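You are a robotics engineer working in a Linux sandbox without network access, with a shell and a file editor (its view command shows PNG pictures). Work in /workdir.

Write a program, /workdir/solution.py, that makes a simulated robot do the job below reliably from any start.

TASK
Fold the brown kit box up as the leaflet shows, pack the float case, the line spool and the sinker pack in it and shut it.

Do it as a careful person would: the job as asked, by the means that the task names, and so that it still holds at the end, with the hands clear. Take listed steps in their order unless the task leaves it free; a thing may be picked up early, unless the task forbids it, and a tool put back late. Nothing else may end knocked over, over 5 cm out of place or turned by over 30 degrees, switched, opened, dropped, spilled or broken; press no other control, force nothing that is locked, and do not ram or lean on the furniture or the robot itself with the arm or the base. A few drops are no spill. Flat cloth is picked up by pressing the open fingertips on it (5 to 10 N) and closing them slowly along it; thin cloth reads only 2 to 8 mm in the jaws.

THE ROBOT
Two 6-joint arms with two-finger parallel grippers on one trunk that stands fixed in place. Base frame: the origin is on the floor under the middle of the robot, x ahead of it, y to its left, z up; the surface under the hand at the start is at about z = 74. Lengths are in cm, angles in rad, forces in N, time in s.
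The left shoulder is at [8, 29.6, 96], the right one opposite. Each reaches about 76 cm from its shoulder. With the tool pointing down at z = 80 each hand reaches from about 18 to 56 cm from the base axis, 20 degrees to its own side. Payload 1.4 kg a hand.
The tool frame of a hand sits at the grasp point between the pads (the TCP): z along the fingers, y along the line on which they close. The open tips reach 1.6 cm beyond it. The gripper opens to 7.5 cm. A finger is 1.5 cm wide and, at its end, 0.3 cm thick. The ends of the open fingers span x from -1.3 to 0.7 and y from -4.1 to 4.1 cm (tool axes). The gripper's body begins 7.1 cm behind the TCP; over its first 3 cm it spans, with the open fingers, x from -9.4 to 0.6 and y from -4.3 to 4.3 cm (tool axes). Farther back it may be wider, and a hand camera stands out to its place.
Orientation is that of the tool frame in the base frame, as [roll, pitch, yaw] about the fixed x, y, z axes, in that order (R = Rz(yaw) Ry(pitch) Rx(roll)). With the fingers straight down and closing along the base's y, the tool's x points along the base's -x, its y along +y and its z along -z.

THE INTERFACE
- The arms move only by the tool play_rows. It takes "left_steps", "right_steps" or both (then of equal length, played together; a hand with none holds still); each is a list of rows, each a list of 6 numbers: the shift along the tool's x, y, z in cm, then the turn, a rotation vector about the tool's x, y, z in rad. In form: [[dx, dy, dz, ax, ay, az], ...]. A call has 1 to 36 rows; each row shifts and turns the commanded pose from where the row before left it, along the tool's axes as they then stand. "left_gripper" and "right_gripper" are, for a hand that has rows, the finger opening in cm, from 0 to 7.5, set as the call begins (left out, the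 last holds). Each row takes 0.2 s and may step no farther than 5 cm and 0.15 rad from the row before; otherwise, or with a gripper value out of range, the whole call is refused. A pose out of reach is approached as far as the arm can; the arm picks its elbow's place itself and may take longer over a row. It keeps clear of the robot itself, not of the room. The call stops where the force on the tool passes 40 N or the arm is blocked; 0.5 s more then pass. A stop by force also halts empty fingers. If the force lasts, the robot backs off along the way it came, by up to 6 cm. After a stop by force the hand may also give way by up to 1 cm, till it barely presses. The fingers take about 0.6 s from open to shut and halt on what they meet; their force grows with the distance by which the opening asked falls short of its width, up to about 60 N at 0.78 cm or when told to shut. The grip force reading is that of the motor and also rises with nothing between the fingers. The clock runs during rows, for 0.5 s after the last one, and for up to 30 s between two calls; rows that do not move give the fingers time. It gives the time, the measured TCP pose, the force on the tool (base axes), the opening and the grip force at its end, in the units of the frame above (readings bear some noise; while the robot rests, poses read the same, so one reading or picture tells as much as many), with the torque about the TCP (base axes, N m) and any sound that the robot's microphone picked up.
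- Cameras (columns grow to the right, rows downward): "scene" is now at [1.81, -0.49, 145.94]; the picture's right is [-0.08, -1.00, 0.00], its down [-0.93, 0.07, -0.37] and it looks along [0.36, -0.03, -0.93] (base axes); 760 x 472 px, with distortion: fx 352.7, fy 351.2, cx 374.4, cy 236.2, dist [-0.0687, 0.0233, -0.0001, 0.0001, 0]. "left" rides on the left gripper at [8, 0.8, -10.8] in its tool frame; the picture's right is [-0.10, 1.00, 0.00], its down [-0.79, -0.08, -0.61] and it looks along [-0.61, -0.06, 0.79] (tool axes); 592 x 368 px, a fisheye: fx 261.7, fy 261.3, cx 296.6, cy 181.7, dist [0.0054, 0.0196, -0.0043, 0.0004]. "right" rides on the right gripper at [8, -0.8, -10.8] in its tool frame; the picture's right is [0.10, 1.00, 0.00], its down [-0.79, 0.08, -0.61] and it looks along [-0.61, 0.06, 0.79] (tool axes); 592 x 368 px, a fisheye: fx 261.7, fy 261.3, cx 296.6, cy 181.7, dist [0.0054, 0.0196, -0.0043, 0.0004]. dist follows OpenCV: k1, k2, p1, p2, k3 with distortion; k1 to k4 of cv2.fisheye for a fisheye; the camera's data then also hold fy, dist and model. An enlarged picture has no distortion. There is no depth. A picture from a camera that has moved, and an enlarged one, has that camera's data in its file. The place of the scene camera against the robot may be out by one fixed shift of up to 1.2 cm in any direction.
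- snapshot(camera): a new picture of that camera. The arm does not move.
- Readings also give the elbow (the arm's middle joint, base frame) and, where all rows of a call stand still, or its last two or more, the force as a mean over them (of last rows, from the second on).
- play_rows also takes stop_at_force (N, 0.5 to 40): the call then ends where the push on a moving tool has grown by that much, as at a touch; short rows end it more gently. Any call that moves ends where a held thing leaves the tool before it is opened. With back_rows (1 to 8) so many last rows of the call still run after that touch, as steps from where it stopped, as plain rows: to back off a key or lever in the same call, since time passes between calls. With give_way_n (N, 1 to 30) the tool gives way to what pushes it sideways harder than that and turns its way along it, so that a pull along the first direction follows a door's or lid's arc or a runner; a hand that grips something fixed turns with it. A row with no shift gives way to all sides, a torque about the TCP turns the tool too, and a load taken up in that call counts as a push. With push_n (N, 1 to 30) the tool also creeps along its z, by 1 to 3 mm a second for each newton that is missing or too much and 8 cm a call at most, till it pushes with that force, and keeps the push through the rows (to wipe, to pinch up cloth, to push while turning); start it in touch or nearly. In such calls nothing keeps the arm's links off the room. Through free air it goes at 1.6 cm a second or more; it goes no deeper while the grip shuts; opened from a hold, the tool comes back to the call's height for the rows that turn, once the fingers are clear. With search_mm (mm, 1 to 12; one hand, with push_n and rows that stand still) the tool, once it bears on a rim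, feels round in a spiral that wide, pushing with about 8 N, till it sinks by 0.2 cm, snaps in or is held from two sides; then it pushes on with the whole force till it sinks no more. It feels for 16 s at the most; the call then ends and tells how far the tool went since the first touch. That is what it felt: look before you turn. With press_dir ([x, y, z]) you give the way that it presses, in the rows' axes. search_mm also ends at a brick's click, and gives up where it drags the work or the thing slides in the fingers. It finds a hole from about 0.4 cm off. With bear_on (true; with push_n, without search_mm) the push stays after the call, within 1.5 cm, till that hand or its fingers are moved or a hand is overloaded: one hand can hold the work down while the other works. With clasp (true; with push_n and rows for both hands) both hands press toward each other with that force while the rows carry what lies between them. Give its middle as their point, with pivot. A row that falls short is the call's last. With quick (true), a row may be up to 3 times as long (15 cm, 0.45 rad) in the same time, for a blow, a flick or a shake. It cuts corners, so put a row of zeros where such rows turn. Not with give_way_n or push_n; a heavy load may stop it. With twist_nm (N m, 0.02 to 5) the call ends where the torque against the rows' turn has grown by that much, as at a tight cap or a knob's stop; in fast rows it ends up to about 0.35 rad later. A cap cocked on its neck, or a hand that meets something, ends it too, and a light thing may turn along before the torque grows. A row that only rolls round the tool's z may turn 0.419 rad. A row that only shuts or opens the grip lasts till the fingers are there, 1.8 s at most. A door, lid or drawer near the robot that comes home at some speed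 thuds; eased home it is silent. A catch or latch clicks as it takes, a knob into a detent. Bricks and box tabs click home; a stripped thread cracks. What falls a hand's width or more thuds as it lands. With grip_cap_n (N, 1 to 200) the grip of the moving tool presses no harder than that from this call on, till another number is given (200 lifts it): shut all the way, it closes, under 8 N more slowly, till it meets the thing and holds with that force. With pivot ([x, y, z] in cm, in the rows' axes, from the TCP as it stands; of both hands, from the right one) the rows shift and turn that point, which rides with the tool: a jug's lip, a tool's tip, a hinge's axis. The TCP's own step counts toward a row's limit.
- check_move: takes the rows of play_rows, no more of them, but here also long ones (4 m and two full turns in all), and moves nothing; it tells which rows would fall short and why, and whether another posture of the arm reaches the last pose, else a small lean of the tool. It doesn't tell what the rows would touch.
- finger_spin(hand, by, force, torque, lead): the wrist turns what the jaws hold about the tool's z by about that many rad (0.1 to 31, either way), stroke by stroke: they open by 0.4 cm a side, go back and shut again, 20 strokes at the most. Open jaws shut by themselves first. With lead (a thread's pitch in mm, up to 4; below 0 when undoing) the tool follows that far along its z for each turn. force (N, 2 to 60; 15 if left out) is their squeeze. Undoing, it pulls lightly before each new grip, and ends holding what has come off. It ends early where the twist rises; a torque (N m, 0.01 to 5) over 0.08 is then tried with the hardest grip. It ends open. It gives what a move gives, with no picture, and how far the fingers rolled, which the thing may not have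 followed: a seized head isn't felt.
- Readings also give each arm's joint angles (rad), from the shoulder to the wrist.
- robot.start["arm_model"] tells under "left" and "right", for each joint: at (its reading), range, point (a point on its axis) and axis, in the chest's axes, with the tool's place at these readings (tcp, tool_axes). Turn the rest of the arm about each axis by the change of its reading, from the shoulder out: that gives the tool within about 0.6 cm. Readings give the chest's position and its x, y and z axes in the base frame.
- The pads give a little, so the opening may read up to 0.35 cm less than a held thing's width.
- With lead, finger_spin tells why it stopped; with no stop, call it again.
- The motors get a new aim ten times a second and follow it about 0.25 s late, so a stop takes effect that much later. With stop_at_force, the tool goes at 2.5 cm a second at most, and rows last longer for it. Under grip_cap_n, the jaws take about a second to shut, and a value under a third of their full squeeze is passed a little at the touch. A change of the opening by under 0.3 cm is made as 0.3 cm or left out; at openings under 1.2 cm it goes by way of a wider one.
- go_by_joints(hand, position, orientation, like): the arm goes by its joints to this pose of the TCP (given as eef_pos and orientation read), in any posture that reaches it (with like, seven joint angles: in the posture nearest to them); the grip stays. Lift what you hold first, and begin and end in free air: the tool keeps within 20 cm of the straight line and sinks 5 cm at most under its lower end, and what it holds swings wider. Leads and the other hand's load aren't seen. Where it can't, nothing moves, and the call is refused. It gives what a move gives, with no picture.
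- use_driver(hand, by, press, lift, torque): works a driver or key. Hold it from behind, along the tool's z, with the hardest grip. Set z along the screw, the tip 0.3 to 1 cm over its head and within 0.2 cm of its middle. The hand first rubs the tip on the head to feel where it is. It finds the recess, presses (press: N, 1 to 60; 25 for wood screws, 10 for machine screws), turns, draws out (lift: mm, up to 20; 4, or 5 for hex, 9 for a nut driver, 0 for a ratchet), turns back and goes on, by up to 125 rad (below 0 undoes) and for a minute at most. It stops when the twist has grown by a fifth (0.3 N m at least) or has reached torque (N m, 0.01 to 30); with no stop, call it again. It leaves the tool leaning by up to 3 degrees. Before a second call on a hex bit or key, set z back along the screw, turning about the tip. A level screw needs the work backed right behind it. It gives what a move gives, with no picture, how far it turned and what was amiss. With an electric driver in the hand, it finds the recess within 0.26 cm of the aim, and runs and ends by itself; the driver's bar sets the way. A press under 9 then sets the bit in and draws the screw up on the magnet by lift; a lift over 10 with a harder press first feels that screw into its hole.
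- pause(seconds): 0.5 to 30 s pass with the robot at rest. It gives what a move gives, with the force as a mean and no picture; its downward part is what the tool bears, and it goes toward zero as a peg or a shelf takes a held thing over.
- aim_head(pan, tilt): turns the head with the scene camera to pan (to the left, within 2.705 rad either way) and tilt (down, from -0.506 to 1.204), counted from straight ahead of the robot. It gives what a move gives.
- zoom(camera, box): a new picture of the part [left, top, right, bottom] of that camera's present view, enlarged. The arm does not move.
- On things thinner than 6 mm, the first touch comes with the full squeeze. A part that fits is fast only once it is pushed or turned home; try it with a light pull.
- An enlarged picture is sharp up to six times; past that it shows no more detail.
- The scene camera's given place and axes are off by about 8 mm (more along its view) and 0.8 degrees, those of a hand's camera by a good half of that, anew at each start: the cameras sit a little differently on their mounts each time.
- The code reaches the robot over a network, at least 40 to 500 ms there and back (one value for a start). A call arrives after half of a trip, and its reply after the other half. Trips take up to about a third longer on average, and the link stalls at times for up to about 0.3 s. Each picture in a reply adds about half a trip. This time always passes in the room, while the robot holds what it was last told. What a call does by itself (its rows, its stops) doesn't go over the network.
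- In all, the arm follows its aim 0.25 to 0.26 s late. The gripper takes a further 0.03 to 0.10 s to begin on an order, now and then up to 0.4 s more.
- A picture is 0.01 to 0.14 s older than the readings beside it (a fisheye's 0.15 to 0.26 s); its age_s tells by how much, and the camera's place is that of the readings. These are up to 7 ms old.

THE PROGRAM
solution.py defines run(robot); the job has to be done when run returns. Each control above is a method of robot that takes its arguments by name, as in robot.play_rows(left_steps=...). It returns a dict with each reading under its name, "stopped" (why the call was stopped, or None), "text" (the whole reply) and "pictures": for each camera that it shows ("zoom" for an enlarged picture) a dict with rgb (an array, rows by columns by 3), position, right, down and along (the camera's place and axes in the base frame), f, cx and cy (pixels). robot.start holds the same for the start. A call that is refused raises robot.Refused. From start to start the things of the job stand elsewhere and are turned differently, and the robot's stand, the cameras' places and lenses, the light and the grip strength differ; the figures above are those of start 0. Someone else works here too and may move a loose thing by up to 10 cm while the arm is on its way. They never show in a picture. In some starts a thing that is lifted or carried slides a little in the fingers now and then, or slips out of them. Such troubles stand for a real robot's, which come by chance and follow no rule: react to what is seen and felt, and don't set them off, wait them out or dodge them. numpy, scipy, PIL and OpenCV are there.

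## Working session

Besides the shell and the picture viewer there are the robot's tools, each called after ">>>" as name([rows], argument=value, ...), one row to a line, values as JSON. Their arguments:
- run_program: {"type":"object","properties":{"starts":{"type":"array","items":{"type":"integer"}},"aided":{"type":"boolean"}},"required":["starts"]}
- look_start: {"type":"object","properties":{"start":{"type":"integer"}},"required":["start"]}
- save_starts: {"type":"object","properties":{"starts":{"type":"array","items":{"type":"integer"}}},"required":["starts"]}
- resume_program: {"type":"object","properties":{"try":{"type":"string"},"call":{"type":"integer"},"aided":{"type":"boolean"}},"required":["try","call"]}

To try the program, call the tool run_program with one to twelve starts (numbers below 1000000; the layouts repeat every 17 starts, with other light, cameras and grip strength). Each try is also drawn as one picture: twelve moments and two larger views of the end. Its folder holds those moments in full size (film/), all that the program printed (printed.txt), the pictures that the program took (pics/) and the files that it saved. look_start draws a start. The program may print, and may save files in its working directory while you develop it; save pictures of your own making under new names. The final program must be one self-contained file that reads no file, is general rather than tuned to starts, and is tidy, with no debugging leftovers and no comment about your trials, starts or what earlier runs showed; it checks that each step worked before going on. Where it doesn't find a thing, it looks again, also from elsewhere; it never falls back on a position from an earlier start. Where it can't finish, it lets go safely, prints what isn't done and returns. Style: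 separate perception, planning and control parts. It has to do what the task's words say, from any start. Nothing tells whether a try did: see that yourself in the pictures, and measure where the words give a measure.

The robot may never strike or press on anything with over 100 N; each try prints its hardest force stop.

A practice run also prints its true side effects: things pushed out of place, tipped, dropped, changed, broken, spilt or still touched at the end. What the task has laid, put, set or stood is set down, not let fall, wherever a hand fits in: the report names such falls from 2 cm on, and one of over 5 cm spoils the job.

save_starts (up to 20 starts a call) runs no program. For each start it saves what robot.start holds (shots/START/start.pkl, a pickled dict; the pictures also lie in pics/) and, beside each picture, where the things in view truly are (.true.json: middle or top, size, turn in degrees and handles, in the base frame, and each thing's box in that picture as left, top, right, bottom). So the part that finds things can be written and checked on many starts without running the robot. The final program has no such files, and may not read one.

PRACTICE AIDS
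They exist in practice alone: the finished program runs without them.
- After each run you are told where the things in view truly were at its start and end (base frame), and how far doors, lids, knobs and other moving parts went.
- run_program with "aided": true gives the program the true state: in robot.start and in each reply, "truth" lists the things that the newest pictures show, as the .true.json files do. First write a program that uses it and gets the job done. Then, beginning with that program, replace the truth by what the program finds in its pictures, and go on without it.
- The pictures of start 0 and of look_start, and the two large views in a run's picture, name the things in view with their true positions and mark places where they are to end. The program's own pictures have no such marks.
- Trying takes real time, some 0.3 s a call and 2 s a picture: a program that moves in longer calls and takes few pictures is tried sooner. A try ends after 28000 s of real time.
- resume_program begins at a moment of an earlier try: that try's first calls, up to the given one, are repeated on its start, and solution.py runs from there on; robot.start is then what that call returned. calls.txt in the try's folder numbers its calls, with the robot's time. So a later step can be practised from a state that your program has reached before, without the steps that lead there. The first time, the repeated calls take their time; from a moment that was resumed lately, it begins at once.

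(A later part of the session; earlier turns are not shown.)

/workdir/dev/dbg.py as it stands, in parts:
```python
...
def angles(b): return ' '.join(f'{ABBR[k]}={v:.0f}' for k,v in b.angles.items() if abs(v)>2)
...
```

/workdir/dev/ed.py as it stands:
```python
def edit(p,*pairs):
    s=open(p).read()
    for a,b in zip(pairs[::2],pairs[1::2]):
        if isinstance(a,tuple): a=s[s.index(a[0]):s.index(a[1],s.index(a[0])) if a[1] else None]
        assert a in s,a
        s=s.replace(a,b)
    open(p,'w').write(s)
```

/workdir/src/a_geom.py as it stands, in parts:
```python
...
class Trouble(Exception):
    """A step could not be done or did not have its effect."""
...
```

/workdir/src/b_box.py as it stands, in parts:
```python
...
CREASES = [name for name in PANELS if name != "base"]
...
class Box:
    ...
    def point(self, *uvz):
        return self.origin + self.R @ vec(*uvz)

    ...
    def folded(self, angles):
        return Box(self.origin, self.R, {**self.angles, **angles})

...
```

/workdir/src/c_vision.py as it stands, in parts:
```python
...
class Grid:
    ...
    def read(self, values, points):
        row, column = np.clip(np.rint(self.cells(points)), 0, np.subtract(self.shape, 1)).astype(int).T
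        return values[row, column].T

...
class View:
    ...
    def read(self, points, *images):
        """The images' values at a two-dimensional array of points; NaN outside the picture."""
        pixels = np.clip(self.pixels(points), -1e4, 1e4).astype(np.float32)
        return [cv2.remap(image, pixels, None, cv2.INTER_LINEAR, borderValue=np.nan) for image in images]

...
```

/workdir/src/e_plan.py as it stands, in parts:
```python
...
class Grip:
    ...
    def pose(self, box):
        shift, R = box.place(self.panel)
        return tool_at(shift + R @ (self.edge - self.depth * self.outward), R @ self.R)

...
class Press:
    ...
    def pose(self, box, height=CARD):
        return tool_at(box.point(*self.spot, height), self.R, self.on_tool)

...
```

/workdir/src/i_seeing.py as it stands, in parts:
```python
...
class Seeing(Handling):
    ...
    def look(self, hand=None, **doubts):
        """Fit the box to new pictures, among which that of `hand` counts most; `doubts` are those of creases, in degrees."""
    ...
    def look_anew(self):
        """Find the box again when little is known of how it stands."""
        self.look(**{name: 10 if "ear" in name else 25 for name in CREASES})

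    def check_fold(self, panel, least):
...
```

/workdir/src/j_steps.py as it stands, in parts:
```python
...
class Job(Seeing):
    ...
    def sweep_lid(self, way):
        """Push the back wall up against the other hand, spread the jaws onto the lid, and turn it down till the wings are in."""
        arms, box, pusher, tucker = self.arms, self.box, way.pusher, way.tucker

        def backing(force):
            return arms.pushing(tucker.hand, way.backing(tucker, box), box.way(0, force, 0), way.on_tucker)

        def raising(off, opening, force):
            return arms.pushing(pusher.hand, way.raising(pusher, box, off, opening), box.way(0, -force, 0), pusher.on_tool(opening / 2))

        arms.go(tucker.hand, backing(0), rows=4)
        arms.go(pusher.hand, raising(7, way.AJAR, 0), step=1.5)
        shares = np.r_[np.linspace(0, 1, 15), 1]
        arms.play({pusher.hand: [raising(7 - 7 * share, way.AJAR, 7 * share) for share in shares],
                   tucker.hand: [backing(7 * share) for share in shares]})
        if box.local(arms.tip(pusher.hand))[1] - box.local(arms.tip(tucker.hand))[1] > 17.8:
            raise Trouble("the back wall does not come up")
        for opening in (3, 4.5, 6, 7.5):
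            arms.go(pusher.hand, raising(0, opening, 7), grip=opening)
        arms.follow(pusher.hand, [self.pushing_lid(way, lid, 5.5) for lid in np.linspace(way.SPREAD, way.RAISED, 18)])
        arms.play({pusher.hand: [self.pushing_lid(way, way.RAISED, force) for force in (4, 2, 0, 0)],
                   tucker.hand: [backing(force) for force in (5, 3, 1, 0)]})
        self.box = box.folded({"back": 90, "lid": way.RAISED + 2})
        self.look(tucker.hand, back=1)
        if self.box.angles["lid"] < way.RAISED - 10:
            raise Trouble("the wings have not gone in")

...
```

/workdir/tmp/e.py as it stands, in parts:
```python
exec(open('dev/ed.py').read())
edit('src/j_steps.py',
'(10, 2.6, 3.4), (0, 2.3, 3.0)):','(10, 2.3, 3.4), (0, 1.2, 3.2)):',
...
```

```bash
cd /workdir && cat src/b_box.py && grep -n "^class \|^def " src/e_plan.py && cat dev/dbg.py dev/tr.sh
```

```text
# ======================================================================================
# The kit box.  Its frame: origin on the table under the base's middle, v toward the lid,
# u across, z up.  Panels are given as they lie in the flat blank; angles are in degrees.
# ======================================================================================

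CARD = 0.3


def _panels():
    """name -> (parent, a point of the crease, direction away from the crease, outline)."""
    def mirrored(half):
        return half + [(-u, v) for u, v in half[::-1]]

    table = {
        "base": (None, (0, 0), (0, 1), mirrored([(8.65, -8.15), (8.65, 8.15)])),
        "front": ("base", (0, -8.15), (0, -1), mirrored([(8.8, -13.25), (8.8, -8.15)])),
        "top": ("front", (0, -13.25), (0, -1), mirrored([(8.4, -13.93), (8.4, -13.25)])),
        "inner": ("top", (0, -13.93), (0, -1), mirrored(
            [(3.05, -18.93), (3.15, -19.22), (6.4, -19.22), (6.5, -18.93), (8.1, -18.93), (8.4, -13.93)])),
        "back": ("base", (0, 8.15), (0, 1), mirrored([(8.65, 8.15), (8.65, 13.26)])),
        "lid": ("back", (0, 13.26), (0, 1), mirrored([(8.3, 13.26), (8.3, 28.55)])),
        "flap": ("lid", (0, 28.55), (0, 1), mirrored([(7.75, 28.55), (6.6, 33.0)])),
    }
    wall = [(8.65, -7.9), (13.77, -7.9), (13.77, 7.9), (8.65, 7.9)]
    ear = [(8.97, 7.82), (13.6, 7.82), (13.6, 11.8), (12.65, 13.8), (8.97, 13.8)]
    wing = [(8.2, 13.95), (9.3, 14.15), (10.2, 14.75), (11.4, 16.4), (12.55, 18.75), (12.55, 26.35), (8.2, 28.0)]
    for s, tag in ((1, "+"), (-1, "-")):
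        table["side" + tag] = ("base", (8.65 * s, 0), (s, 0), [(s * u, v) for u, v in wall])
        table["wing" + tag] = ("lid", (8.2 * s, 22), (s, 0), [(s * u, v) for u, v in wing])
        for e, end in ((-1, "front"), (1, "back")):
            table[f"{end} ear{tag}"] = ("side" + tag, (11.3 * s, 7.82 * e), (0, e), [(s * u, e * v) for u, v in ear])
    return {name: (parent, vec(*at, CARD / 2), vec(*out, 0), np.array(outline, float))
            for name, (parent, at, out, outline) in table.items()}


PANELS = _panels()
CREASES = [name for name in PANELS if name != "base"]


def _solid(outline):
    """A panel as half-spaces: its two faces first, then the sides of its convex hull."""
    hull = cv2.convexHull(outline.astype(np.float32))[:, 0].astype(float)
    side = np.roll(hull, -1, 0) - hull
    out = np.column_stack([side[:, 1], -side[:, 0], 0 * side[:, 0]]) / np.linalg.norm(side, axis=1)[:, None]
    return np.vstack([UP, -UP, out]), np.r_[CARD, 0, (out[:, :2] * hull).sum(1)]


SOLIDS = {name: _solid(outline) for name, (*_, outline) in PANELS.items()}


class Box:
    """Pose of the base and angles of all creases."""

    def __init__(self, origin, R, angles=None):
        self.origin, self.R = np.asarray(origin, float), R
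        self.angles = dict(angles or dict.fromkeys(CREASES, 0.0))
        self.placed = {"base": (self.origin, R)}

    @classmethod
    def on_table(cls, x, y, yaw, angles=None):
        return cls((x, y, TABLE_Z), turn(UP, yaw), angles)

    @property
    def yaw(self):
        return np.degrees(np.arctan2(self.R[1, 0] - self.R[0, 1], self.R[0, 0] + self.R[1, 1]))

    def point(self, *uvz):
        return self.origin + self.R @ vec(*uvz)

    def way(self, *uvz):
        return self.R @ vec(*uvz)

    def local(self, points):
        return (points - self.origin) @ self.R

    def folded(self, angles):
        return Box(self.origin, self.R, {**self.angles, **angles})

    def moved(self, by=(0, 0, 0), R=np.eye(3), about=None):
        about = self.origin if about is None else about
        return Box(about + R @ (self.origin - about) + by, R @ self.R, self.angles)

    def place(self, name):
        """The shift and rotation that take a panel from the flat blank to where it is."""
        if name not in self.placed:
            parent, at, out, _ = PANELS[name]
            shift, R = self.place(parent)
            folded = R @ rot(vec(out[1], -out[0], 0) * np.radians(self.angles[name]))
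            self.placed[name] = (shift + R @ at - folded @ at, folded)
        return self.placed[name]

    @property
    def placements(self):
        return {name: self.place(name) for name in PANELS}

    def on_panel(self, panel, u, v, z=CARD / 2):
        shift, R = self.place(panel)
        return shift + R @ vec(u, v, z)

    def solids(self):
        """The corners of each panel."""
        return [shift + PANELS[name][3] @ R[:, :2].T + R[:, 2] * CARD / 2 for name, (shift, R) in self.placements.items()]

    def hinge_axes(self):
        return np.array([self.place(name)[1] @ cross(PANELS[name][2], UP) for name in CREASES])

    def distance(self, points, without=()):
        """Roughly how far each point is from the nearest panel."""
        return np.min([((points - shift) @ (R @ SOLIDS[name][0].T) - SOLIDS[name][1]).max(1)
                       for name, (shift, R) in self.placements.items() if name not in without], 0)

    def toward(self, goal, share):
        R = rot(rotvec(goal.R @ self.R.T) * share) @ self.R
        return Box(self.origin + (goal.origin - self.origin) * share, R,
                   {name: a + (goal.angles[name] - a) * share for name, a in self.angles.items()})

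    def levelled(self):
        return Box.on_table(*self.origin[:2], self.yaw, self.angles)

    def rolled(self, side, degrees):
        """Tipped on the table about a line along v, so that the given side goes up."""
        low = "side+" if side * degrees < 0 else "side-"
        u = (13.77 if degrees > 0 and self.angles[low] < 20 else 8.8) * (1 if low == "side+" else -1)
        return self.moved(R=turn(self.way(0, -side, 0), degrees), about=self.point(u, 0, 0))

    def pitched(self, degrees):
        """Tipped on the table about the lid's crease, so that the front goes up."""
        return self.moved(R=turn(self.way(-1, 0, 0), degrees), about=self.point(0, 13.26, 0))
31:def overfold(panel):
36:class Stance:
62:class Room:
122:def sweep(kinematics, a, b, step=3.5):
129:def route(room, box, hand, a, b, opening, beside):
182:def cheapest(options, rate, what=None):
198:class Grip:
240:def orientations(leans=(-40, -20, 0, 20, 40), rolls=range(0, 360, 45)):
247:class Press:
270:class Fork:
295:class Push:
328:class LidLift:
349:class RollOver:
385:class Shutting:
441:class Pick:
472:def places(room, box, near, shifts=(-9, -6, -3, 0, 3, 6, 9, 12, -12), turns=(0, -15, 15)):
481:def middle(room, box):
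486:def lid_hand(box):
490:def handle_options(hand, steeps=(25, 35)):
495:def rate_taking(room, box, grip, steep):
499:def plan_handle(room, box):
510:def plan_front_handle(room, box):
515:def plan_ear_handle(room, box):
520:def rate_press(room, box, hand, spots, moments, given=None):
530:def rate_lid_lift(room, box):
542:def plan_lid_lift(room, box):
546:def plan_push(room, box):
566:def plan_side_wall(room, box, handle, side):
602:def ear_options(hand, ear):
615:def ear_moments(room, box, grip, steep, beside=None):
623:def plan_rolling_in(room, box, handle, ear):
640:def rate_back_ears(room, box, press=None):
654:def rate_front(room, box, clamp=None):
687:def feasible(rating, what):
693:def plan_back_ears(room, box, press):
697:def plan_front(room, box, clamp=None):
701:def plan_rest_place(room, box, handle):
714:def plan_flap_grip(room, box, handle, postures):
737:def rate_shutting(room, box):
743:def plan_shutting(room, box):
747:def in_box(name, slot, box, turned):
751:def rate_item(room, box, item, lay):
769:def plan_item(room, box, item, lay):
773:def plan_slot(room, box, name, packed):
785:def plan_clearing(room, box):
804:def plan_last_place(room, box, handle):
813:def plan_views(room, box, hand, count=7):

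# ---- development only
import builtins, pickle, zlib, sys, time
np.set_printoptions(precision=2, suppress=True, linewidth=200)
_log=open('log.txt','w')
def print(*a,**k):
    builtins.print(*a,file=_log,**k); _log.flush()
def fmt(v,n=1): return '['+' '.join(f'{x:.{n}f}' for x in v)+']'
TRUE={'right side':'side+','left side':'side-','right front ear':'front ear+','left front ear':'front ear-','right back ear':'back ear+','left back ear':'back ear-',
 'front wall':'front','wall top':'top','inner wall':'inner','back wall':'back','lid':'lid','lid flap':'flap','right lid wing':'wing+','left lid wing':'wing-'}
ABBR={'side+':'s+','side-':'s-','front ear+':'fe+','front ear-':'fe-','back ear+':'be+','back ear-':'be-','front':'F','top':'T','inner':'I','back':'B','lid':'L','flap':'fl','wing+':'w+','wing-':'w-'}
class Truth:
    def __init__(s): s.box=Box.on_table(0,0,0); s.tilt=0; s.items={}; s.shown={}
    def take(s,r):
        for t in r.get('truth',[]):
            n=t['name'].replace('brown kit box ','')
            if n in TRUE: s.box.angles[TRUE[n]]=t['now']
            elif n=='brown kit box': s.box=Box.on_table(*t['centre'][:2],t['yaw'],s.box.angles); s.tilt=t['tilt']; s.z=t['centre'][2]
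            else: s.items[n]=t
        P=[];Q=[]; flat=Box((0,0,0),np.eye(3),s.box.angles)
        for t in r.get('truth',[]):
            n=t['name'].replace('brown kit box ','')
            if n in TRUE and PANELS[TRUE[n]][0] in ('base','side+','side-'):
                P.append(flat.on_panel(TRUE[n],*PANELS[TRUE[n]][1])); Q.append(t['pivot'])
            elif n=='brown kit box': P.append(vec(0,0,.15)); Q.append(t['centre'])
        if len(P)>3:
            P=np.array(P);Q=np.array(Q,float); R=Rotation.align_vectors(Q-Q.mean(0),P-P.mean(0))[0].as_matrix()
            o=Q.mean(0)-R@P.mean(0)
            s.box=Box(o,R,s.box.angles) if s.tilt>0.7 or o[2]>74.15 else Box.on_table(*o[:2],Box(o,R).yaw,s.box.angles)
        else: s.box=Box(s.box.origin,s.box.R,s.box.angles)
        seen={TRUE.get(t['name'].replace('brown kit box ','')):t for t in r.get('truth',[])}
        piv={k:seen[k]['pivot'] for k in ('lid','flap','wing+','wing-') if k in seen}
        hid=[k for k in ('back','lid') if k not in seen]
        if piv and hid:
            def f(x):
                b=s.box.folded(dict(zip(hid,x)))
                return np.r_[np.concatenate([(s.box.R.T@(b.on_panel(k,*PANELS[k][1])-p))[1:] for k,p in piv.items() if k in('lid','flap')]+[[]]),(x-x0)/300]
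            x0=np.array([s.box.angles[k] for k in hid]); s.box=s.box.folded(dict(zip(hid,least_squares(f,x0).x)))
    def text(s,full=False):
        o=' '.join(f'{ABBR[k]}={v:.0f}' for k,v in s.box.angles.items() if (full and abs(v)>0.5) or abs(v-s.shown.get(k,0))>0.9)
        s.shown.update({k:v for k,v in s.box.angles.items() if abs(v-s.shown.get(k,0))>0.9})
        b=f' B{fmt(s.box.origin[:2])}{s.box.yaw%360:.0f}'+(f'/{s.tilt:.0f}' if s.tilt else '')
        if b!=s.shown.get('b') or full: o+=b
        s.shown['b']=b; return o
truth=Truth()
class Spy:
    """wraps the robot: logs each call"""
    def __init__(s,robot):
        s.r=robot; s.start=dict(robot.start); s.Refused=robot.Refused; s.n=0; s.clock=0; truth.take(s.start); s.aided='truth' in s.start
        if STATE: s.start.update(STATE_START); s.n=STATE[0]
    def __getattr__(s,name):
        def call(**k):
            r=getattr(s.r,name)(**k); s.n+=1; truth.take(r); s.clock=r.get('clock',s.clock)
            for p in r.get('pictures',{}).values(): p['n']=s.n; p['name']='zoom' if name=='zoom' else k.get('camera')
            if name=='play_rows':
                o=f"  #{s.n} {r['clock']:.0f}s"
                for h in HANDS:
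                    if h+'_steps' in k:
                        A=JOB.arms; A.reply=r; p,R=A.pose(h); b=truth.box if s.aided else JOB.box
                        o+=f" {h[0]}{len(k[h+'_steps'])}{fmt(b.local(p+1.6*R[:,2]))} F{fmt(-b.R.T@r[h+'_ft_force'],0)} w{r[h+'_gripper_width']:.1f}/{r[h+'_finger_force']:.0f}"
                ex=[l[:90] for l in r['text'].split('\n') if 'out of reach' not in l and not l.startswith(('stopped','left_','right_','chest','head','clock','left joints','right joints','stops so','truth'))]
                print(o,truth.text() if s.aided else '',*ex)
            bad=[l for l in r['text'].split('\n') if 'out of reach' in l or l.startswith('stopped')]
            if bad: print('!!',s.n,*[l[:110] for l in bad],*[fmt(r[h+'_ft_force'],0) for h in HANDS])
            return r
        return call
def bs(b): return f'({b.origin[0]:.1f},{b.origin[1]:.1f},{b.yaw%360:.0f})'
def angles(b): return ' '.join(f'{ABBR[k]}={v:.0f}' for k,v in b.angles.items() if abs(v)>2)
def plain(o):
    if isinstance(o,Box): return ('Box',o.origin,o.R,dict(o.angles))
    if isinstance(o,(Grip,Item,Press,Pick)): return (type(o).__name__,dict(o.__dict__))
    if isinstance(o,View): return ('View',{k:v for k,v in o.lens.items() if k!='rgb'},o.eye,o.axes,o.cast)
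    if isinstance(o,dict): return {k:plain(v) for k,v in o.items()}
    if isinstance(o,(list,tuple)): return type(o)(plain(v) for v in o)
    return o
def unplain(o):
    if isinstance(o,dict): return {k:unplain(v) for k,v in o.items()}
    if isinstance(o,tuple) and o and isinstance(o[0],str):
        if o[0]=='Box': return Box(*o[1:])
        g=object.__new__(globals()[o[0]]); g.__dict__.update(o[1]); return g
    return o
SAVED={}; LOOKS=[]
def save_state(J,step):
    A=J.arms
    SAVED[A.robot.n]=zlib.compress(pickle.dumps(plain(dict(aim=A.aim,sent=A.sent,heading=A.heading,box=None if J.box is NO_BOX else J.box,grips=J.grips,angles=truth.box.angles,
        cal={h:A.calibration[h].errors for h in HANDS},items=J.room.items,top=np.packbits(J.room.table.inside>0),press=J.press,packed=J.packed,loads=J.room.loads,
        casts=J.eyes.casts,scene=J.eyes.scene_error,step=step,clicks=A.clicks,reply={k:v for k,v in A.reply.items() if k not in ('pictures','truth','arm_model')},
        start={k:v for k,v in A.robot.start.items() if k not in ('pictures','truth')}))))
    pickle.dump(SAVED,open('states.pkl','wb'))
def restore(J,S):
    A=J.arms; A.reply=S['reply']
    A.recalibrate({h:Calibration(A.models[h],S['cal'][h]) for h in HANDS})
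    A.aim,A.sent,A.heading,J.box=S['aim'],S['sent'],S['heading'],S['box'] or NO_BOX; J.grips.update(S['grips'])
    J.room.table=Table(np.unpackbits(S['top'])[:MAP.shape[0]*MAP.shape[1]].reshape(MAP.shape)>0); J.room.items=S['items']; J.room.loads=S['loads']
    J.press,J.packed,J.eyes.casts,J.eyes.scene_error=S['press'],S['packed'],S['casts'],S['scene']
    truth.box.angles.update(S['angles']); A.clicks=S.get('clicks',2*(S['step']>10)); J.packed={k:(*v,0)[:3] for k,v in J.packed.items()}
S0=unplain(pickle.loads(zlib.decompress(STATE[1]))) if STATE else None
STATE_START=S0 and S0['start']
def box_error(b,t):
    d=t.local(b.origin); w=np.degrees(rotvec(t.R.T@b.R))
    return f'{fmt(d)}{fmt(w,0)} '+' '.join(f'{ABBR[k]}{b.angles[k]-t.angles[k]:+.0f}' for k in CREASES if abs(b.angles[k]-t.angles[k])>3.5)
_follow=follow_box
def follow_box(views,top,box,doubt,holds,tolerance):
    R=JOB.arms.robot; t=Box(truth.box.origin,truth.box.R,truth.box.angles)
    LOOKS.append(plain(dict(n=R.n,views=views,box=box,doubt=doubt,holds=holds,truth=t if R.aided else None,top=np.packbits(top))))
    pickle.dump(LOOKS,open('looks.pkl','wb'))
    b=_follow(views,top,box,doubt,holds,tolerance); m=Evidence(views[0][0],top).misfit(b)
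    print(f' look #{R.n} mis{m:.0f}',*(['err',box_error(b,t),'| prior',box_error(box,t)[:30]] if R.aided else [bs(b),'moved',box_error(b,box)]))
    return b
_note=Seeing.note_item
def note_item(J,view,score,item,*a):
    ok=_note(J,view,score,item,*a); t=truth.items.get(item.name); it=J.room.items.get(item.name)
    print(f'  item #{J.arms.robot.n} {item.name[:6]} {score:.2f} {ok}',*([fmt(it.centre[:2]),f'{it.yaw:.0f}'] if ok else []),*(['true',fmt(t['centre']),t['yaw']] if t else [])); return ok
Seeing.note_item=note_item
_calibrate=calibrate
def calibrate(kin,sightings,box):
    r=_calibrate(kin,sightings,box); pickle.dump(plain((sightings,box,truth.box)),open('cal.pkl','wb'))
    print(' cal misfits',fmt(r[2]),'err',box_error(r[1],truth.box),*[fmt(np.degrees(r[0][h].zeros)) for h in HANDS]); return r
_attempt=attempt
def attempt(J,step,**k):
    i=J.todo.index(step); save_state(J,i); t0=time.process_time()
    print(f'== {i} {J.names[i]} #{J.arms.robot.n} {J.arms.robot.clock:.0f}s',bs(J.box),*([truth.text(True)] if J.arms.robot.aided else [angles(J.box)]))
    if i>=STOP_AT: raise SystemError('stop')
    return _attempt(J,step,**k)
_Job=Job; STOP_AT=99
class Job(_Job):
    def __init__(J,robot):
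        global JOB
        super().__init__(robot); JOB=J
        if S0: restore(J,S0); J.eyes.view('scene')
    def steps(J):
        s=super().steps(); J.names,J.todo=[a for a,_ in s],[b for _,b in s]
        return s[S0['step']:] if S0 else s
    def let_go(J):
        if not (sys.exc_info()[0] is SystemError): super().let_go()
_run=run
def run(robot):
    try: _run(Spy(robot))
    except Exception:
        import traceback; print(*[l.strip()[:110] for l in traceback.format_exc().split('\n')[-40:] if l.startswith('  File') or not l.startswith(' ')][-7:],sep='\n')
    print('END',JOB.arms.robot.n,f'{JOB.arms.robot.clock:.0f}s cpu {time.process_time():.0f}',truth.text(True))
#!/bin/bash
# tr.sh RUN : troubles, with the step they happened in
for d in /workdir/runs/$1*; do echo "--- $(basename $d)"; awk '/^== /{s=$0; shown=0; next} /^(trouble|not done|END|File|[A-Za-z]*Error)/ || (/^!!/ && !/held thing/) {if(!shown && !/^END/){print substr(s,1,60); shown=1}; print "   " substr($0,1,170)}' $d/log.txt; done
```

```bash
cd /workdir && sed -n 1,35p src/e_plan.py && sed -n 198,238p src/e_plan.py && sed -n 270,294p src/e_plan.py && sed -n 349,440p src/e_plan.py && sed -n 654,686p src/e_plan.py && sed -n 737,746p src/e_plan.py && grep -n "def pushing" -A22 src/d_kin.py
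```

```text
# ======================================================================================
# Planning: reach and clearance
# ======================================================================================

PLATE_X, PLATE_Z = 16.8, 87.5      # front edge and middle height of the plate that carries the arms
FINGER = np.array([(0, 0.2, 1.2), (0.2, 0.4, -0.6), (-2.3, 0.2, -0.6), (0.2, 0.8, -2.4), (-2, 0.7, -2.4), (-4.1, 0.2, -2.4),
                   (0.2, 1.4, -4.8), (-3, 1.4, -4.8), (-6.5, 0.2, -4.8)])
HAND = np.array([(x, y, z, 1.0) for x in (-8.4, -5.7, -3.1, -0.4) for y in (-3.3, 0, 3.3) for z in (-8.1, -10.5)]
                + [(8, 0, -10.8, 2.0), (5.5, 0, -12.5, 1.3), (2.5, 0, -12.5, 1.3), (-4.4, 0, -13, 3.5), (-4.4, 0, -16.6, 4.3)])
PARKED = {hand: (vec(24, 42 * s, 100), frame(-UP, vec(-1, 0, 0))) for hand, s in zip(HANDS, (1, -1))}
NO_LOAD = np.zeros((0, 3))
NO_BOX = Box((0, 0, 0), np.eye(3))                 # stands in for the box till it is found
IMPOSSIBLE = 9.0
LEAST_LIFT = 8                                     # the lid's angle from which a finger gets under the flap
CARRIED = {"back": 0, "lid": 20, "flap": 32}       # the lid's posture while the flap serves as a handle
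LOWERED = {"back": 0, "lid": 4, "flap": 44}
FRONT_HELD = {"front": 8, "top": 14, "inner": 14}  # the front's postures while a hand pinches the inner wall
FRONT_UP = {"front": 91, "top": 8, "inner": 8}
FRONT_LET_GO = {"front": 55, "top": 7, "inner": 7}
FRONT_DONE = {"front": 90, "top": 80, "inner": 100, "side+": 89, "side-": 89, "front ear+": 90, "front ear-": 90}
BACK_UP = {"back": 92, "lid": 0, "flap": -10}      # the lid's postures while the back wall and the flap are folded
BACK_LET_GO = {"back": 45, "lid": 12, "flap": 0}
BACK_REST = {"back": 35, "lid": 16, "flap": 0}
FLAP_OVER = {"back": 28, "lid": 4, "flap": 128}
PITCH = 10
UPRIGHT = 92                                       # a side wall that is held so stops the front wall
SIDE = {1: "side+", -1: "side-"}


def overfold(panel):
    """How far a hand turns a panel for it to spring back to about a right angle."""
    return {"side": 144, "front ear": 144, "back ear": 156, "wing": 162}[panel[:-1]]


class Grip:
    """Jaws on the two faces of a panel.  They come over the free edge at `edge` (flat blank's u, v),
    which faces `outward`, lean by `lean` along that edge, and reach `depth` into the panel."""

    EDGES = {"side": (13.77, 0, 1, 0), "front ear": (13.6, -11.3, 1, 0), "back ear": (13.6, 11.3, 1, 0),
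             "wing": (10.7, 27.05, 0, 1), "flap": (0, 33.0, 0, 1), "inner": (0, -18.93, 0, -1), "front": (0, -13.25, 0, -1)}

    def __init__(self, hand, panel, along, lean, facing, depth=2.3):
        self.hand, self.panel, self.along, self.lean, self.facing, self.depth = hand, panel, along, lean, facing, depth
        u, v, *outward = vec(*self.EDGES[panel.rstrip("+-")]) * np.tile((-1 if panel[-1] == "-" else 1, 1), 2)
        self.outward = vec(*outward, 0)
        self.sideways = cross(self.outward, UP)
        self.edge = vec(u, v, CARD / 2 + 0.34 * (panel == "front")) + along * self.sideways
        self.R = frame(-self.outward * cosd(lean) - self.sideways * sind(lean), self.sideways * facing)

    def __repr__(self):
        return f"{self.hand} {self.panel} along {self.along} lean {self.lean} facing {self.facing}"

    def pose(self, box):
        shift, R = box.place(self.panel)
        return tool_at(shift + R @ (self.edge - self.depth * self.outward), R @ self.R)

    def settle(self, box, pose):
        """Note where on the panel the jaws have really closed."""
        shift, R = box.place(self.panel)
        tip, fingers = R.T @ (pose[0] + 1.6 * pose[1][:, 2] - shift), R.T @ pose[1][:, 2]
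        self.edge = vec(*tip[:2], self.edge[2]) + self.depth * self.outward
        self.R = rot(UP * np.arctan2(cross(self.R[:, 2], fingers)[2], self.R[:, 2] @ fingers)) @ self.R

    @staticmethod
    def opening(steep):
        return 7.5 if steep > 10 else 4.0

    def steep(self, box, by):
        """The pose with the open jaws round the edge, the hand standing `by` degrees steeper than the panel."""
        if self.sideways @ PANELS[self.panel][2]:
            return self.pose(box.folded({self.panel: box.angles[self.panel] + by}))
        shift, R = box.place(self.panel)
        Q = R @ turn(cross(self.outward, UP), by)
        return tool_at(shift + R @ self.edge + Q @ (UP * by / 35 - self.depth * self.outward), Q @ self.R)

class Fork:
    """A hand on the box's middle line whose jaws close along v; it leans by `lean` toward +u."""

    def __init__(self, hand, lean, facing):
        self.hand, self.lean, self.facing = hand, lean, facing

    def __repr__(self):
        return f"{self.hand} fork lean {self.lean} facing {self.facing}"

    @classmethod
    def options(cls, hand, box):
        """The hand's camera is on the robot's side."""
        return [(abs(lean) / 50, cls(hand, lean, -np.sign(box.R[0, 0]))) for lean in range(-40, 41, 10)]

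    def on_tool(self, toward_lid):
        """The lower corner of a fingertip that stands so far from the middle of the jaws."""
        return vec(0.05 + 0.5 * np.clip(self.lean * self.facing / 4, -1, 1), -self.facing * toward_lid, 1.6)

    def pose(self, box, point, tilt, toward_lid):
        """The pose with that fingertip at `point`, the hand tilted toward the front by `tilt`."""
        across = box.way(1, 0, 0)
        R = turn(across, tilt) @ frame(box.way(-sind(self.lean), 0, -cosd(self.lean)), across * self.facing)
        return tool_at(point, R, self.on_tool(toward_lid))


class RollOver:
    """Rolls the inner wall over with one finger, while the other finger comes to back the front wall.

    The finger slides down toward the wall's top on the way, so that the top's crease gives before that of the inner wall."""

    OPENING = 4.2
    TILT, GAP = 50, 2.75       # the hand's tilt and opening when a pad presses on the wall's top
    STAGES = {"front": (90, 90, 90, 90), "top": (5, 30, 55, 92), "inner": (5, 15, 20, 31)}

    def __init__(self, fork, side):
        self.fork, self.u, self.on_tool = fork, 2.0 * side, fork.on_tool(self.OPENING / 2 + 0.2)

    @classmethod
    def bent(cls, box, stage):
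        """From the box as it stands (0), by the upright front wall (1), to the inner wall that slopes inward (4)."""
        return box.folded({name: np.interp(stage, range(5), (box.angles[name], *angles)) for name, angles in cls.STAGES.items()})

    def pose(self, box, stage, off=0.0):
        point = self.bent(box, stage).on_panel("inner", self.u, np.interp(stage, (2, 3), (-17.0, -15.3)), -off)
        return self.fork.pose(box, point, np.interp(stage, (1, 4), (45, 30)), self.OPENING / 2 + 0.2)

    def force(self, box, stage):
        normal = self.bent(box, stage).place("inner")[1][:, 2]
        return np.interp(stage, range(5), (0.5, 4, 8.5, 14, 15)) * normal + box.way(0, np.interp(stage, (2, 3, 4), (0, 2, 5)), 0)

    def astride(self, box, tilt, height, opening):
        return self.fork.pose(box, box.point(self.u, -8.3, height), tilt, -opening / 2)

    def moments(self, room, box, beside=None):
        hand, walls = self.fork.hand, ("inner", "top", "front")
        yield self.bent(box, 4), room.stance(hand, self.astride(box, 0, 2.3, 3.5), 3.5, *walls), beside
        yield box.folded(FRONT_DONE), room.stance(hand, self.astride(box, self.TILT, 2.6, self.GAP), self.GAP, *walls), beside
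        for stage, off in ((0, 3), (1, 0), (4, 0)):
            yield self.bent(box, stage), room.stance(hand, self.pose(box, stage, off), self.OPENING, *walls), beside


class Shutting:
    """One hand's open jaws sweep the lid over and end astride its hinge, where they back the box.
    The other hand's shut fingertips first back the front wall, and then tuck the flap in."""

    TILT, SPREAD, RAISED = 65, 29, 64      # the hand's greatest tilt; the lid's angles with the jaws spread, and for tucking
    AJAR = 1.5                             # the opening with which the upper fingertip stands above the back wall
    TUCKED = {"back": 90, "lid": 76, "flap": 108}

    def __init__(self, pusher, tucker):
        self.pusher, self.tucker = pusher, tucker
        self.on_pusher, self.on_tucker = pusher.on_tool(-3.9), tucker.on_tool(0.3)

    @classmethod
    def raising(cls, fork, box, off=0.0, opening=AJAR):
        """The lower fingertip stands `off` behind the top of the upright back wall."""
        return fork.pose(box, box.point(0, 8.3 + off, 4.2), -cls.TILT, opening / 2)

    @staticmethod
    def pushing(fork, box, lid):
        """The lower fingertip stands on the upright back wall, and the upper one on the lid."""
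        tilt = max(35, np.degrees(np.arccos(0.876 * sind(lid))))
        point = box.folded({"back": 90, "lid": lid}).on_panel("lid", 0, 13.26 + 7.65 * cosd(tilt) / sind(lid), 0)
        return fork.pose(box, point, -tilt, -3.9)

    @staticmethod
    def overhang(box):
        """How far behind the back wall's place the jaws are clear of the leaning lid."""
        lid_end = box.local(box.on_panel("lid", 0, 28.55))[1]
        return max(7.0, lid_end - 8.3 - np.interp(box.angles["back"] + box.angles["lid"], (35, 60), (2.5, 5)))

    @staticmethod
    def backing(fork, box, off=0.0):
        return fork.pose(box, box.point(0, -8.35 - off, 4.2), 45, 0.3)

    @staticmethod
    def tucking(fork, box, off=0.0):
        return fork.pose(box, box.on_panel("flap", 0, 31.4, -off), 45, 0.3)

    @staticmethod
    def pressing(fork, box, height):
        return fork.pose(box, box.point(0, -5.8, 5.4 + height), 30, 0)

    @classmethod
    def pusher_moments(cls, room, box, fork):
        for lid in (cls.SPREAD, cls.RAISED, 88):
            yield (box.folded({"back": 90, "lid": lid}),
                   room.stance(fork.hand, cls.pushing(fork, box, lid), 7.5, "lid", "back", "back ear+", "back ear-"))
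        yield box, room.stance(fork.hand, cls.raising(fork, box, cls.overhang(box)), cls.AJAR, "lid")

    @classmethod
    def tucker_moments(cls, room, box, fork):
        raised, tucked = box.folded({"back": 90, "lid": cls.RAISED}), box.folded(cls.TUCKED)
        for state, pose in ((raised, cls.backing(fork, box, 2)), (raised, cls.tucking(fork, raised, 2)), (tucked, cls.tucking(fork, tucked))):
            yield state, room.stance(fork.hand, pose, 0, "flap", "front", "top", "inner", "front ear+", "front ear-", "lid")


def rate_front(room, box, clamp=None):
    """The cost, the grip on a side wall by which one hand pins the box down, and how the other raises and rolls the front."""
    def lifting(grip):
        for posture in (FRONT_UP, FRONT_HELD, FRONT_LET_GO):
            yield box.folded(posture), room.holding(grip, box.folded(posture)), None
        for back in (4, 0):
            yield box.pitched(PITCH), room.reaching(grip, box.pitched(PITCH), 20, back), None

    def clamping(grip, moments):
        upright = box.folded({grip.panel: UPRIGHT})
        stances = [room.holding(grip, upright), room.reaching(grip, upright, 0), room.reaching(grip, upright, 0, 4)]
        for stance in stances:
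            stance.slack = 0.3
        return room.worst([*((state, stances[0], beside) for state, beside, _ in moments), *((box, stance) for stance in stances[1:])])

    hand, flat = other(lid_hand(box)), box.angles["front"] < 30
    raised = box.folded(FRONT_LET_GO) if flat else box
    grips = [(abs(lean) / 50, Grip(hand, "inner", 0, lean, facing)) for lean in (-30, -15, 0, 15, 30) for facing in (1, -1)]
    one, grip = cheapest(grips, lambda grip: room.worst(lifting(grip))) if flat else (0, None)
    best = (IMPOSSIBLE, None, None, None)
    for side, panel in SIDE.items():
        if one < IMPOSSIBLE and (not clamp or clamp.panel == panel):
            two, way = cheapest([(cost, RollOver(fork, side)) for cost, fork in Fork.options(hand, box)],
                                lambda way: room.worst(way.moments(room, raised)))
            if way:
                moments = [next(way.moments(room, raised))] + ([next(lifting(grip))] if flat else [])
                clamps = [(lean / 100 + v / 20, Grip(other(hand), panel, -side * v, -side * lean, facing))
                          for v in (0, 2.5) for lean in (15, 30, 45) for facing in (1, -1)]
                effort, chosen = (0, clamp) if clamp else cheapest(clamps, lambda grip: clamping(grip, moments))
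                best = min(best, (one + two + effort, chosen, grip, way), key=lambda rating: rating[0])
    return best


def rate_shutting(room, box):
    one, pusher = cheapest(Fork.options(lid_hand(box), box), lambda fork: room.worst(Shutting.pusher_moments(room, box, fork)))
    two, tucker = cheapest(Fork.options(other(lid_hand(box)), box), lambda fork: room.worst(Shutting.tucker_moments(room, box, fork)))
    return one + two, pusher, tucker


def plan_shutting(room, box):
    return Shutting(*feasible(rate_shutting(room, box), "shut the lid"))


66:    def pushing(self, pose, force, at=None):
67-        """The aim under which the soft arm stands at `pose` and exerts `force` at `at`."""
68-        q, _ = self.solve(pose)
69-        before, points, axes = self.chain(q)
70-        at = pose[0] + 1.6 * pose[1][:, 2] if at is None else at
71-        return carried(pose, before, self.pose(q + np.cross(axes, at - points) @ force / self.STIFFNESS))
72-
73-
74-class Calibration:
75-    """An arm's errors: the zeros of its joints, the shift and turn of its camera, and the shift and tilt of its mount.
76-
77-    The mount's shift is counted from that with which the tool's place reads right in the middle of its range."""
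78-
79-    SPREAD = np.repeat([0.005, 0.012, 0.05, 0.35, 0.006, 0.25, 0.012], [1, 2, 3, 3, 3, 3, 2])
80-    CAMERA, MIDDLE = vec(8, 0, -10.8), vec(0, 0.6, 1.6, 0.94, 1.57, 0)
81-
82-    def __init__(self, model, errors=0 * SPREAD):
83-        self.model, self.errors, self.zeros, self.arm = model, errors, errors[:6], copy.copy(model)
84-        tilt = rot((*errors[15:], 0))
85-        self.arm.mount = model.pose(self.MIDDLE)[0] + errors[12:15] - tilt @ model.pose(self.MIDDLE + self.zeros)[0], tilt
86-        self.arm.limits = model.limits + self.zeros[:, None]
87-
88-    def true(self, read, joints):
```

```bash
cd /workdir && awk '/^== 19/{p=1} p' runs/068_start8/log.txt | head -22 | cut -c1-170; echo; awk '/^== 19/{p=1} p' runs/068_start10/log.txt | head -22 | cut -c1-170
```

```text
== 19 shut the lid #364 622s (38.9,-2.3,181) F=90 T=78 I=101 B=31 L=20 fl=72 s+=91 w+=93 fe+=90 be+=92 s-=89 w-=93 fe-=90 be-=91 B[39.0 -2.4]182
  #365 628s r26[0.3 17.7 4.9] F[0 -1 0] w1.5/0 
 look #368 mis0 err [0.2 -0.0 -0.0][-0 0 -0]  | prior [0.1 -0.0 0.0][0 0 -0] 
  #369 632s l13[0.8 -10.9 3.9] F[-2 0 0] w0.0/39 
 look #372 mis0 err [0.2 -0.0 0.0][0 0 -1]  | prior [0.2 -0.0 0.0][0 0 -0] 
  #373 634s l4[0.0 -8.6 3.9] F[-1 1 -0] w0.0/39 
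  #374 635s r3[0.1 15.3 5.0] F[-1 -1 0] w1.5/0 B=34 B[39.0 -2.3]181
  #375 639s l16[-0.1 -8.3 4.5] F[0 6 0] w0.0/38 r16[0.4 7.6 5.9] F[-0 -7 -0] w1.5/1 B=91 L=25 B[39.1 -2.8]181
  #376 640s r1[0.4 7.3 6.6] F[1 -9 0] w3.0/0 be-=93 B[39.2 -2.7]181
  #377 641s r1[0.4 7.0 7.3] F[-1 -7 -1] w4.5/1  B[39.3 -2.6]181
  #378 642s r1[0.4 6.7 8.0] F[-1 -6 -0] w6.0/1 
  #379 643s r1[0.5 6.5 8.7] F[0 -7 -1] w7.5/0 be+=93 B[39.3 -2.6]182
  #380 648s r18[0.3 4.9 7.6] F[2 -7 -7] w7.5/0 L=50 be+=99 be-=99 B[39.3 -2.5]182
  #381 649s l4[0.4 -9.1 4.0] F[-2 0 0] w0.0/39 r4[0.3 5.0 7.5] F[-0 -1 -7] w7.5/0  B[39.3 -2.6]182
 look #384 mis0 err [0.1 -0.1 -0.0][-0 -0 -0] be+-7 be--7 | prior [0.5 -0.2 0.0][0 0 -1] L+16 be
trouble: the wings have not gone in
  #385 650s l1[0.4 -9.0 4.0] F[-0 0 -0] w0.0/39 
  #386 651s l3[0.2 -12.3 7.0] F[0 -0 1] w0.0/39 
  #387 652s r1[0.3 5.0 7.5] F[0 -2 -8] w7.5/0 
  #388 654s r4[0.9 7.9 9.2] F[-0 -1 0] w7.5/0 B=84 L=36 be+=92 be-=92 B[39.3 -2.5]181
  #389 657s l13[14.0 -44.9 24.6] F[1 0 -0] w0.0/39 
  #390 660s r12[16.3 39.3 24.3] F[0 -1 -1] w7.5/0 B=47 L=25

== 19 shut the lid #355 643s (38.5,3.6,180) F=90 T=79 I=100 B=31 L=19 fl=71 s+=91 w+=94 fe+=90 be+=92 s-=89 w-=93 fe-=90 be-=91 B[38.6 3.5]180
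  #356 650s r28[-0.3 18.0 5.0] F[-0 0 0] w1.5/0 
 look #359 mis0 err [0.1 -0.0 -0.0][-0 0 0]  | prior [0.1 -0.0 0.0][0 0 0] 
  #360 654s l12[0.2 -11.2 4.2] F[-1 -1 -0] w0.0/38 
 look #363 mis0 err [0.2 0.0 0.0][-0 0 0]  | prior [0.1 -0.0 0.0][0 0 0] 
  #364 656s l4[0.1 -8.6 4.3] F[1 -0 1] w0.0/38 
  #365 657s r3[0.0 15.3 4.9] F[1 -0 0] w1.5/0 B=34 B[38.6 3.6]180
  #366 661s l16[0.1 -8.2 4.9] F[0 5 0] w0.0/38 r16[0.1 7.7 5.8] F[0 -8 -3] w1.5/1 B=90 L=25 B[38.7 3.2]180
  #367 662s r1[0.2 7.5 5.7] F[1 -6 -0] w3.0/1 L=31 B[38.6 3.3]179
  #368 663s r1[0.2 7.1 6.3] F[-1 -5 0] w4.5/1 L=30 B[38.6 3.3]180
  #369 665s r1[0.1 6.8 7.1] F[0 -6 1] w6.0/1 L=28
  #370 666s r1[0.2 6.5 7.7] F[0 -4 2] w7.5/0  B[38.6 3.2]180
  #371 670s r18[0.2 5.1 5.9] F[-3 -5 -3] w7.5/0 L=61
  #372 671s l4[0.1 -9.0 4.3] F[2 0 1] w0.0/37 r4[0.2 5.3 5.8] F[-1 -1 -2] w7.5/0 
 look #375 mis0 err [0.1 -0.1 -0.0][-0 0 0]  | prior [0.2 -0.4 0.0][0 0 1] L+4
  #376 674s l4[0.1 -8.6 10.6] F[-1 -0 -1] w0.0/37  B[38.6 3.2]179
  #377 676s l8[0.1 -6.1 9.6] F[-0 2 -0] w0.0/37 r8[0.2 5.2 5.8] F[-1 -3 -1] w7.5/0 L=63 fl=104
  #378 678s l8[0.0 -6.5 6.6] F[-1 3 0] w0.0/37 r8[0.2 5.1 5.0] F[-1 -2 -3] w7.5/0 L=70 fl=109
  #379 679s r3[0.2 5.1 4.7] F[-1 -3 -5] w7.5/0 L=72 fl=110 B[38.6 3.2]180
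  #380 681s l4[0.1 -9.1 6.9] F[2 -0 1] w0.0/37 r4[0.2 5.4 3.5] F[-0 0 -2] w7.5/0 B=87 L=88 fl=91 be+=90 be-=89
  #381 682s l4[-0.1 -6.1 9.6] F[-0 1 0] w0.0/38 
 look #384 mis0 err [0.2 0.1 0.0][-0 -0 -0]  | prior [0.2 -0.0 0.0][0 0 0] 
```

```bash
cd /workdir && python3 - <<'P'
exec(open('dev/ed.py').read())
edit('src/e_plan.py',
'    AJAR = 1.5                             # the opening with which the upper fingertip stands above the back wall',
'    AJAR = 2.8                             # the opening with which the fingertips stand on either side of the lid\'s crease',
'''"""The lower fingertip stands `off` behind the top of the upright back wall."""
        return fork.pose(box, box.point(0, 8.3 + off, 4.2), -cls.TILT, opening / 2)''',
'''"""The lower fingertip stands `off` behind the upright back wall."""
        return fork.pose(box, box.point(0, 8.3 + off, 3.3), -cls.TILT, opening / 2)''')
edit('src/j_steps.py','for opening in (3, 4.5, 6, 7.5):','for opening in (4, 5.2, 6.4, 7.5):')
edit('src/i_seeing.py',
'''        """Find the box again when little is known of how it stands."""
        self.look(**{name: 10 if "ear" in name else 25 for name in CREASES})
''','''        """Find the box again when little is known of how it stands; the lid may have sprung back."""
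        believed = self.box
        for kept in (0.55, 1):
            with contextlib.suppress(Trouble):
                self.box = believed.folded({name: kept * believed.angles[name] for name in ("back", "lid")})
                return self.look(**{name: 10 if "ear" in name else 25 for name in CREASES})
        raise Trouble("the box is not found again")
''')
P
grep -n "def follow_box" -A42 src/c_vision.py; awk '/^== 10/{p=1} p' runs/068_start13/log.txt | head -46 | cut -c1-130
```

```text
292:def follow_box(views, top, box, doubt, holds, tolerance):
293-    """Fit the box from where it was believed to be; if that leaves a misfit in the first view, search for it there."""
294-    evidence, best = Evidence(views[0][0], top), fit_box(views, box, doubt, holds)[0]
295-    unsure = {name: value for name, value in zip(CREASES, doubt[6:]) if value > 5}
296-    for _ in range(2):
297-        if evidence.misfit(best) > tolerance:
298-            box = evidence.bend(evidence.place(box, range(-42, 43, 6), 14), unsure)
299-            best = min(best, fit_box(views, box, doubt, holds, 2.5)[0], key=evidence.misfit)
300-    if evidence.misfit(best) > 4 * tolerance:
301-        raise Trouble("the box does not look as it should")
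302-    return best
303-
304-
305-# ======================================================================================
306-# Perception: the things to pack, by the colours of their tops
307-# ======================================================================================
308-
309-def item_pattern(name, yaw, eye, density):
310-    """The (lightness, redness, blueness) of an item as a small map, and its mask; `eye` is counted from the middle of its top."""
311-    length, width, height = Item.SIZES[name]
312-    half = np.ceil((np.hypot(length, width) / 2 + 0.5) * density) / density
313-    cells, white = Grid((-half, -half), (half + 0.01, half + 0.01), 0, density).points, (0.95, 0.25, 0.3)
314-
315-    def seen(depth):
316-        return ((cells + (cells - eye) * depth / eye[2]) @ turn(UP, yaw))[..., :2]
317-
318-    def patch(length, width, u=0.0, v=0.0, depth=0.0):
319-        return (abs(seen(depth) - (u, v)) < (length / 2, width / 2)).all(2)
320-
321-    if name == "float case":
322-        parts = [(patch(length, width), (0.2, 0.1, 0.1)), (patch(length - 0.4, width - 0.4, depth=height - 0.2), (-0.5, 0.15, 0.55)),
323-                 *((patch(3.7, 1.2, -3.4, v, 0.7), (0.9, 0.3, -0.7)) for v in (-0.9, 0.9)), (patch(5.1, 3.7, 3.3), white)]
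324-    elif name == "line spool":
325-        top, foot = (np.linalg.norm(seen(depth), axis=2) for depth in (0, height))
326-        parts = [(top < 3.2, (-0.1, 0, 0)), (foot < length / 2, (-0.9, 0.05, -0.4)), (top < length / 2, (-0.5, 0.15, -0.05)),
327-                 (top < 2.25, (0.95, 0.3, -0.3))]
328-    else:
329-        parts = [(patch(length, width), (-0.9, 1.4, 0.1)), (patch(4.7, 3.2), white)]
330-    pattern = np.zeros(cells.shape, np.float32)
331-    for where, colour in parts:
332-        pattern[where] = colour
333-    return cv2.GaussianBlur(pattern, (0, 0), 0.15 * density), pattern.any(2).astype(np.float32)
334-
== 10 lock the inner wall #197 411s (35.6,2.8,179) F=50 T=1 I=1 L=14 fl=20 s+=92 w+=1 fe+=88 be+=92 s-=83 fe-=85 be-=92 B[35.6 2.7
  #198 415s l8[1.8 -18.0 3.6] F[-0 1 0] w4.3/0 
 look #200 mis0 err [0.2 0.1 -0.0][-0 -0 -0] fl+7 fe+-4 | prior [-0.0 -0.0 0.0][0 0 -0] fe+-4
  #201 424s l36[2.3 -8.7 2.1] F[0 -7 -1] w4.2/4 F=88 T=68 I=86 fe+=90 s-=88 fe-=89
  #203 429s l3[2.1 -6.7 3.5] F[-0 1 0] w4.1/1 F=82 T=58 I=62 s-=87 B[35.6 2.8]180
  #204 431s l3[2.1 -6.7 3.1] F[-1 1 -2] w3.7/1 F=84 T=60 I=70
  #205 432s l3[2.1 -6.7 2.2] F[-1 1 -3] w3.3/1 F=86 T=65 I=78 s-=89
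  #206 434s l3[2.2 -6.7 0.4] F[-1 0 -0] w3.2/3 F=88 T=58 I=93 B[35.6 2.7]180
  #207 436s l3[2.1 -7.4 0.4] F[-0 1 0] w2.0/2 F=89 T=66 I=101 s-=88 B[35.8 3.0]179/1
!! 207 stopped in row 3 (left hand): the held thing left the tool; the commanded pose is now the measured one [-0 1 -0] [1 1 0]
  #208 437s r5[9.4 3.2 2.3] F[-2 0 -21] w0.2/52  B[35.7 2.8]180
  #209 438s l1[2.2 -7.5 1.0] F[1 -1 2] w2.0/2 
  #210 440s l1[2.3 -7.8 0.9] F[2 -1 -0] w0.8/52 F=90 T=69 I=111
  #211 441s l1[2.3 -7.8 0.9] F[1 0 1] w0.9/14 
  #212 443s l3[2.1 -7.9 0.7] F[1 0 -13] w0.9/13 
  #213 444s l3[2.1 -8.0 0.7] F[-0 1 -15] w0.9/14 
  #214 445s l2[2.1 -8.0 0.9] F[1 -1 -1] w0.9/14 
  #215 448s l8[2.5 -7.6 4.0] F[0 1 1] w2.8/3 F=84 T=48 I=80 B[35.7 2.7]180
  #216 449s l3[2.5 -7.7 3.3] F[-1 -0 -12] w2.9/6 F=85 T=58 I=78
  #217 451s l3[2.5 -7.7 3.1] F[1 -0 -19] w2.9/10 T=64 I=73 s-=89
  #218 453s l3[2.5 -7.8 2.8] F[-0 -2 -25] w3.0/15 T=66 I=72
  #219 454s l4[2.4 -7.4 3.4] F[-1 2 -3] w2.9/14 
  #220 456s l7[2.4 -7.3 3.1] F[-0 1 0] w2.1/2 F=88 T=62 I=92 s-=88 B[35.8 2.9]180
!! 220 stopped in row 5 (left hand): the held thing left the tool; the commanded pose is now the measured one [-0 1 0] [1 1 0]
  #221 458s r5[9.5 3.2 2.2] F[0 -1 -21] w0.2/52 T=61 B[35.7 2.8]180
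  #222 460s l4[2.3 -7.4 1.6] F[-4 1 -1] w2.1/1 T=66 I=98 B[35.8 2.8]180
  #223 461s l1[2.3 -7.8 1.6] F[-1 2 -3] w0.8/41 F=90 T=68 I=112
  #224 463s l1[2.3 -7.8 1.5] F[-0 1 -3] w0.9/13 
  #225 464s l3[2.3 -7.9 1.4] F[1 2 -14] w0.9/13 
  #226 466s l3[2.3 -7.9 1.0] F[0 1 -12] w0.9/10 
  #227 467s l2[2.3 -7.9 1.1] F[0 2 -3] w0.9/10 
  #228 470s l8[2.6 -7.5 3.7] F[0 3 -0] w2.8/3 F=86 T=51 I=84
  #229 471s l3[2.6 -7.7 3.2] F[0 -0 -13] w2.9/7 T=58 I=78
  #230 472s l3[2.6 -7.7 3.0] F[-1 1 -19] w2.9/12 T=64 I=75
  #231 474s l3[2.6 -7.8 2.7] F[-1 -1 -28] w3.0/14 T=68 s-=89
  #232 475s l3[2.6 -7.4 3.4] F[-1 3 -4] w3.0/13 I=72
  #233 478s l7[2.5 -7.3 3.0] F[1 0 0] w2.4/2 F=87 T=61 I=90 B[35.8 2.9]180
!! 233 stopped in row 4 (left hand): the held thing left the tool; the commanded pose is now the measured one [1 0 -0] [0 -0 0]
  #234 479s r5[9.5 3.2 2.1] F[1 1 -20] w0.2/52 I=95
  #235 481s l4[2.4 -7.4 1.4] F[-2 0 -2] w2.0/1 F=89 T=65 I=100
  #236 482s l1[2.4 -7.8 1.4] F[-1 2 -2] w0.8/52 F=90 T=68 I=112 s-=88
  #237 483s l1[2.4 -7.8 1.4] F[-1 2 -3] w0.9/13 
  #238 485s l3[2.4 -7.9 1.3] F[0 1 -15] w0.9/13 
  #239 487s l3[2.4 -7.9 0.9] F[-0 -0 -14] w0.9/11 T=70 I=110
  #240 488s l2[2.4 -7.8 1.1] F[-0 1 -1] w0.9/10 
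  #241 490s l8[2.6 -7.5 3.6] F[1 2 -1] w2.9/8 F=86 T=51 I=85 s-=87
```

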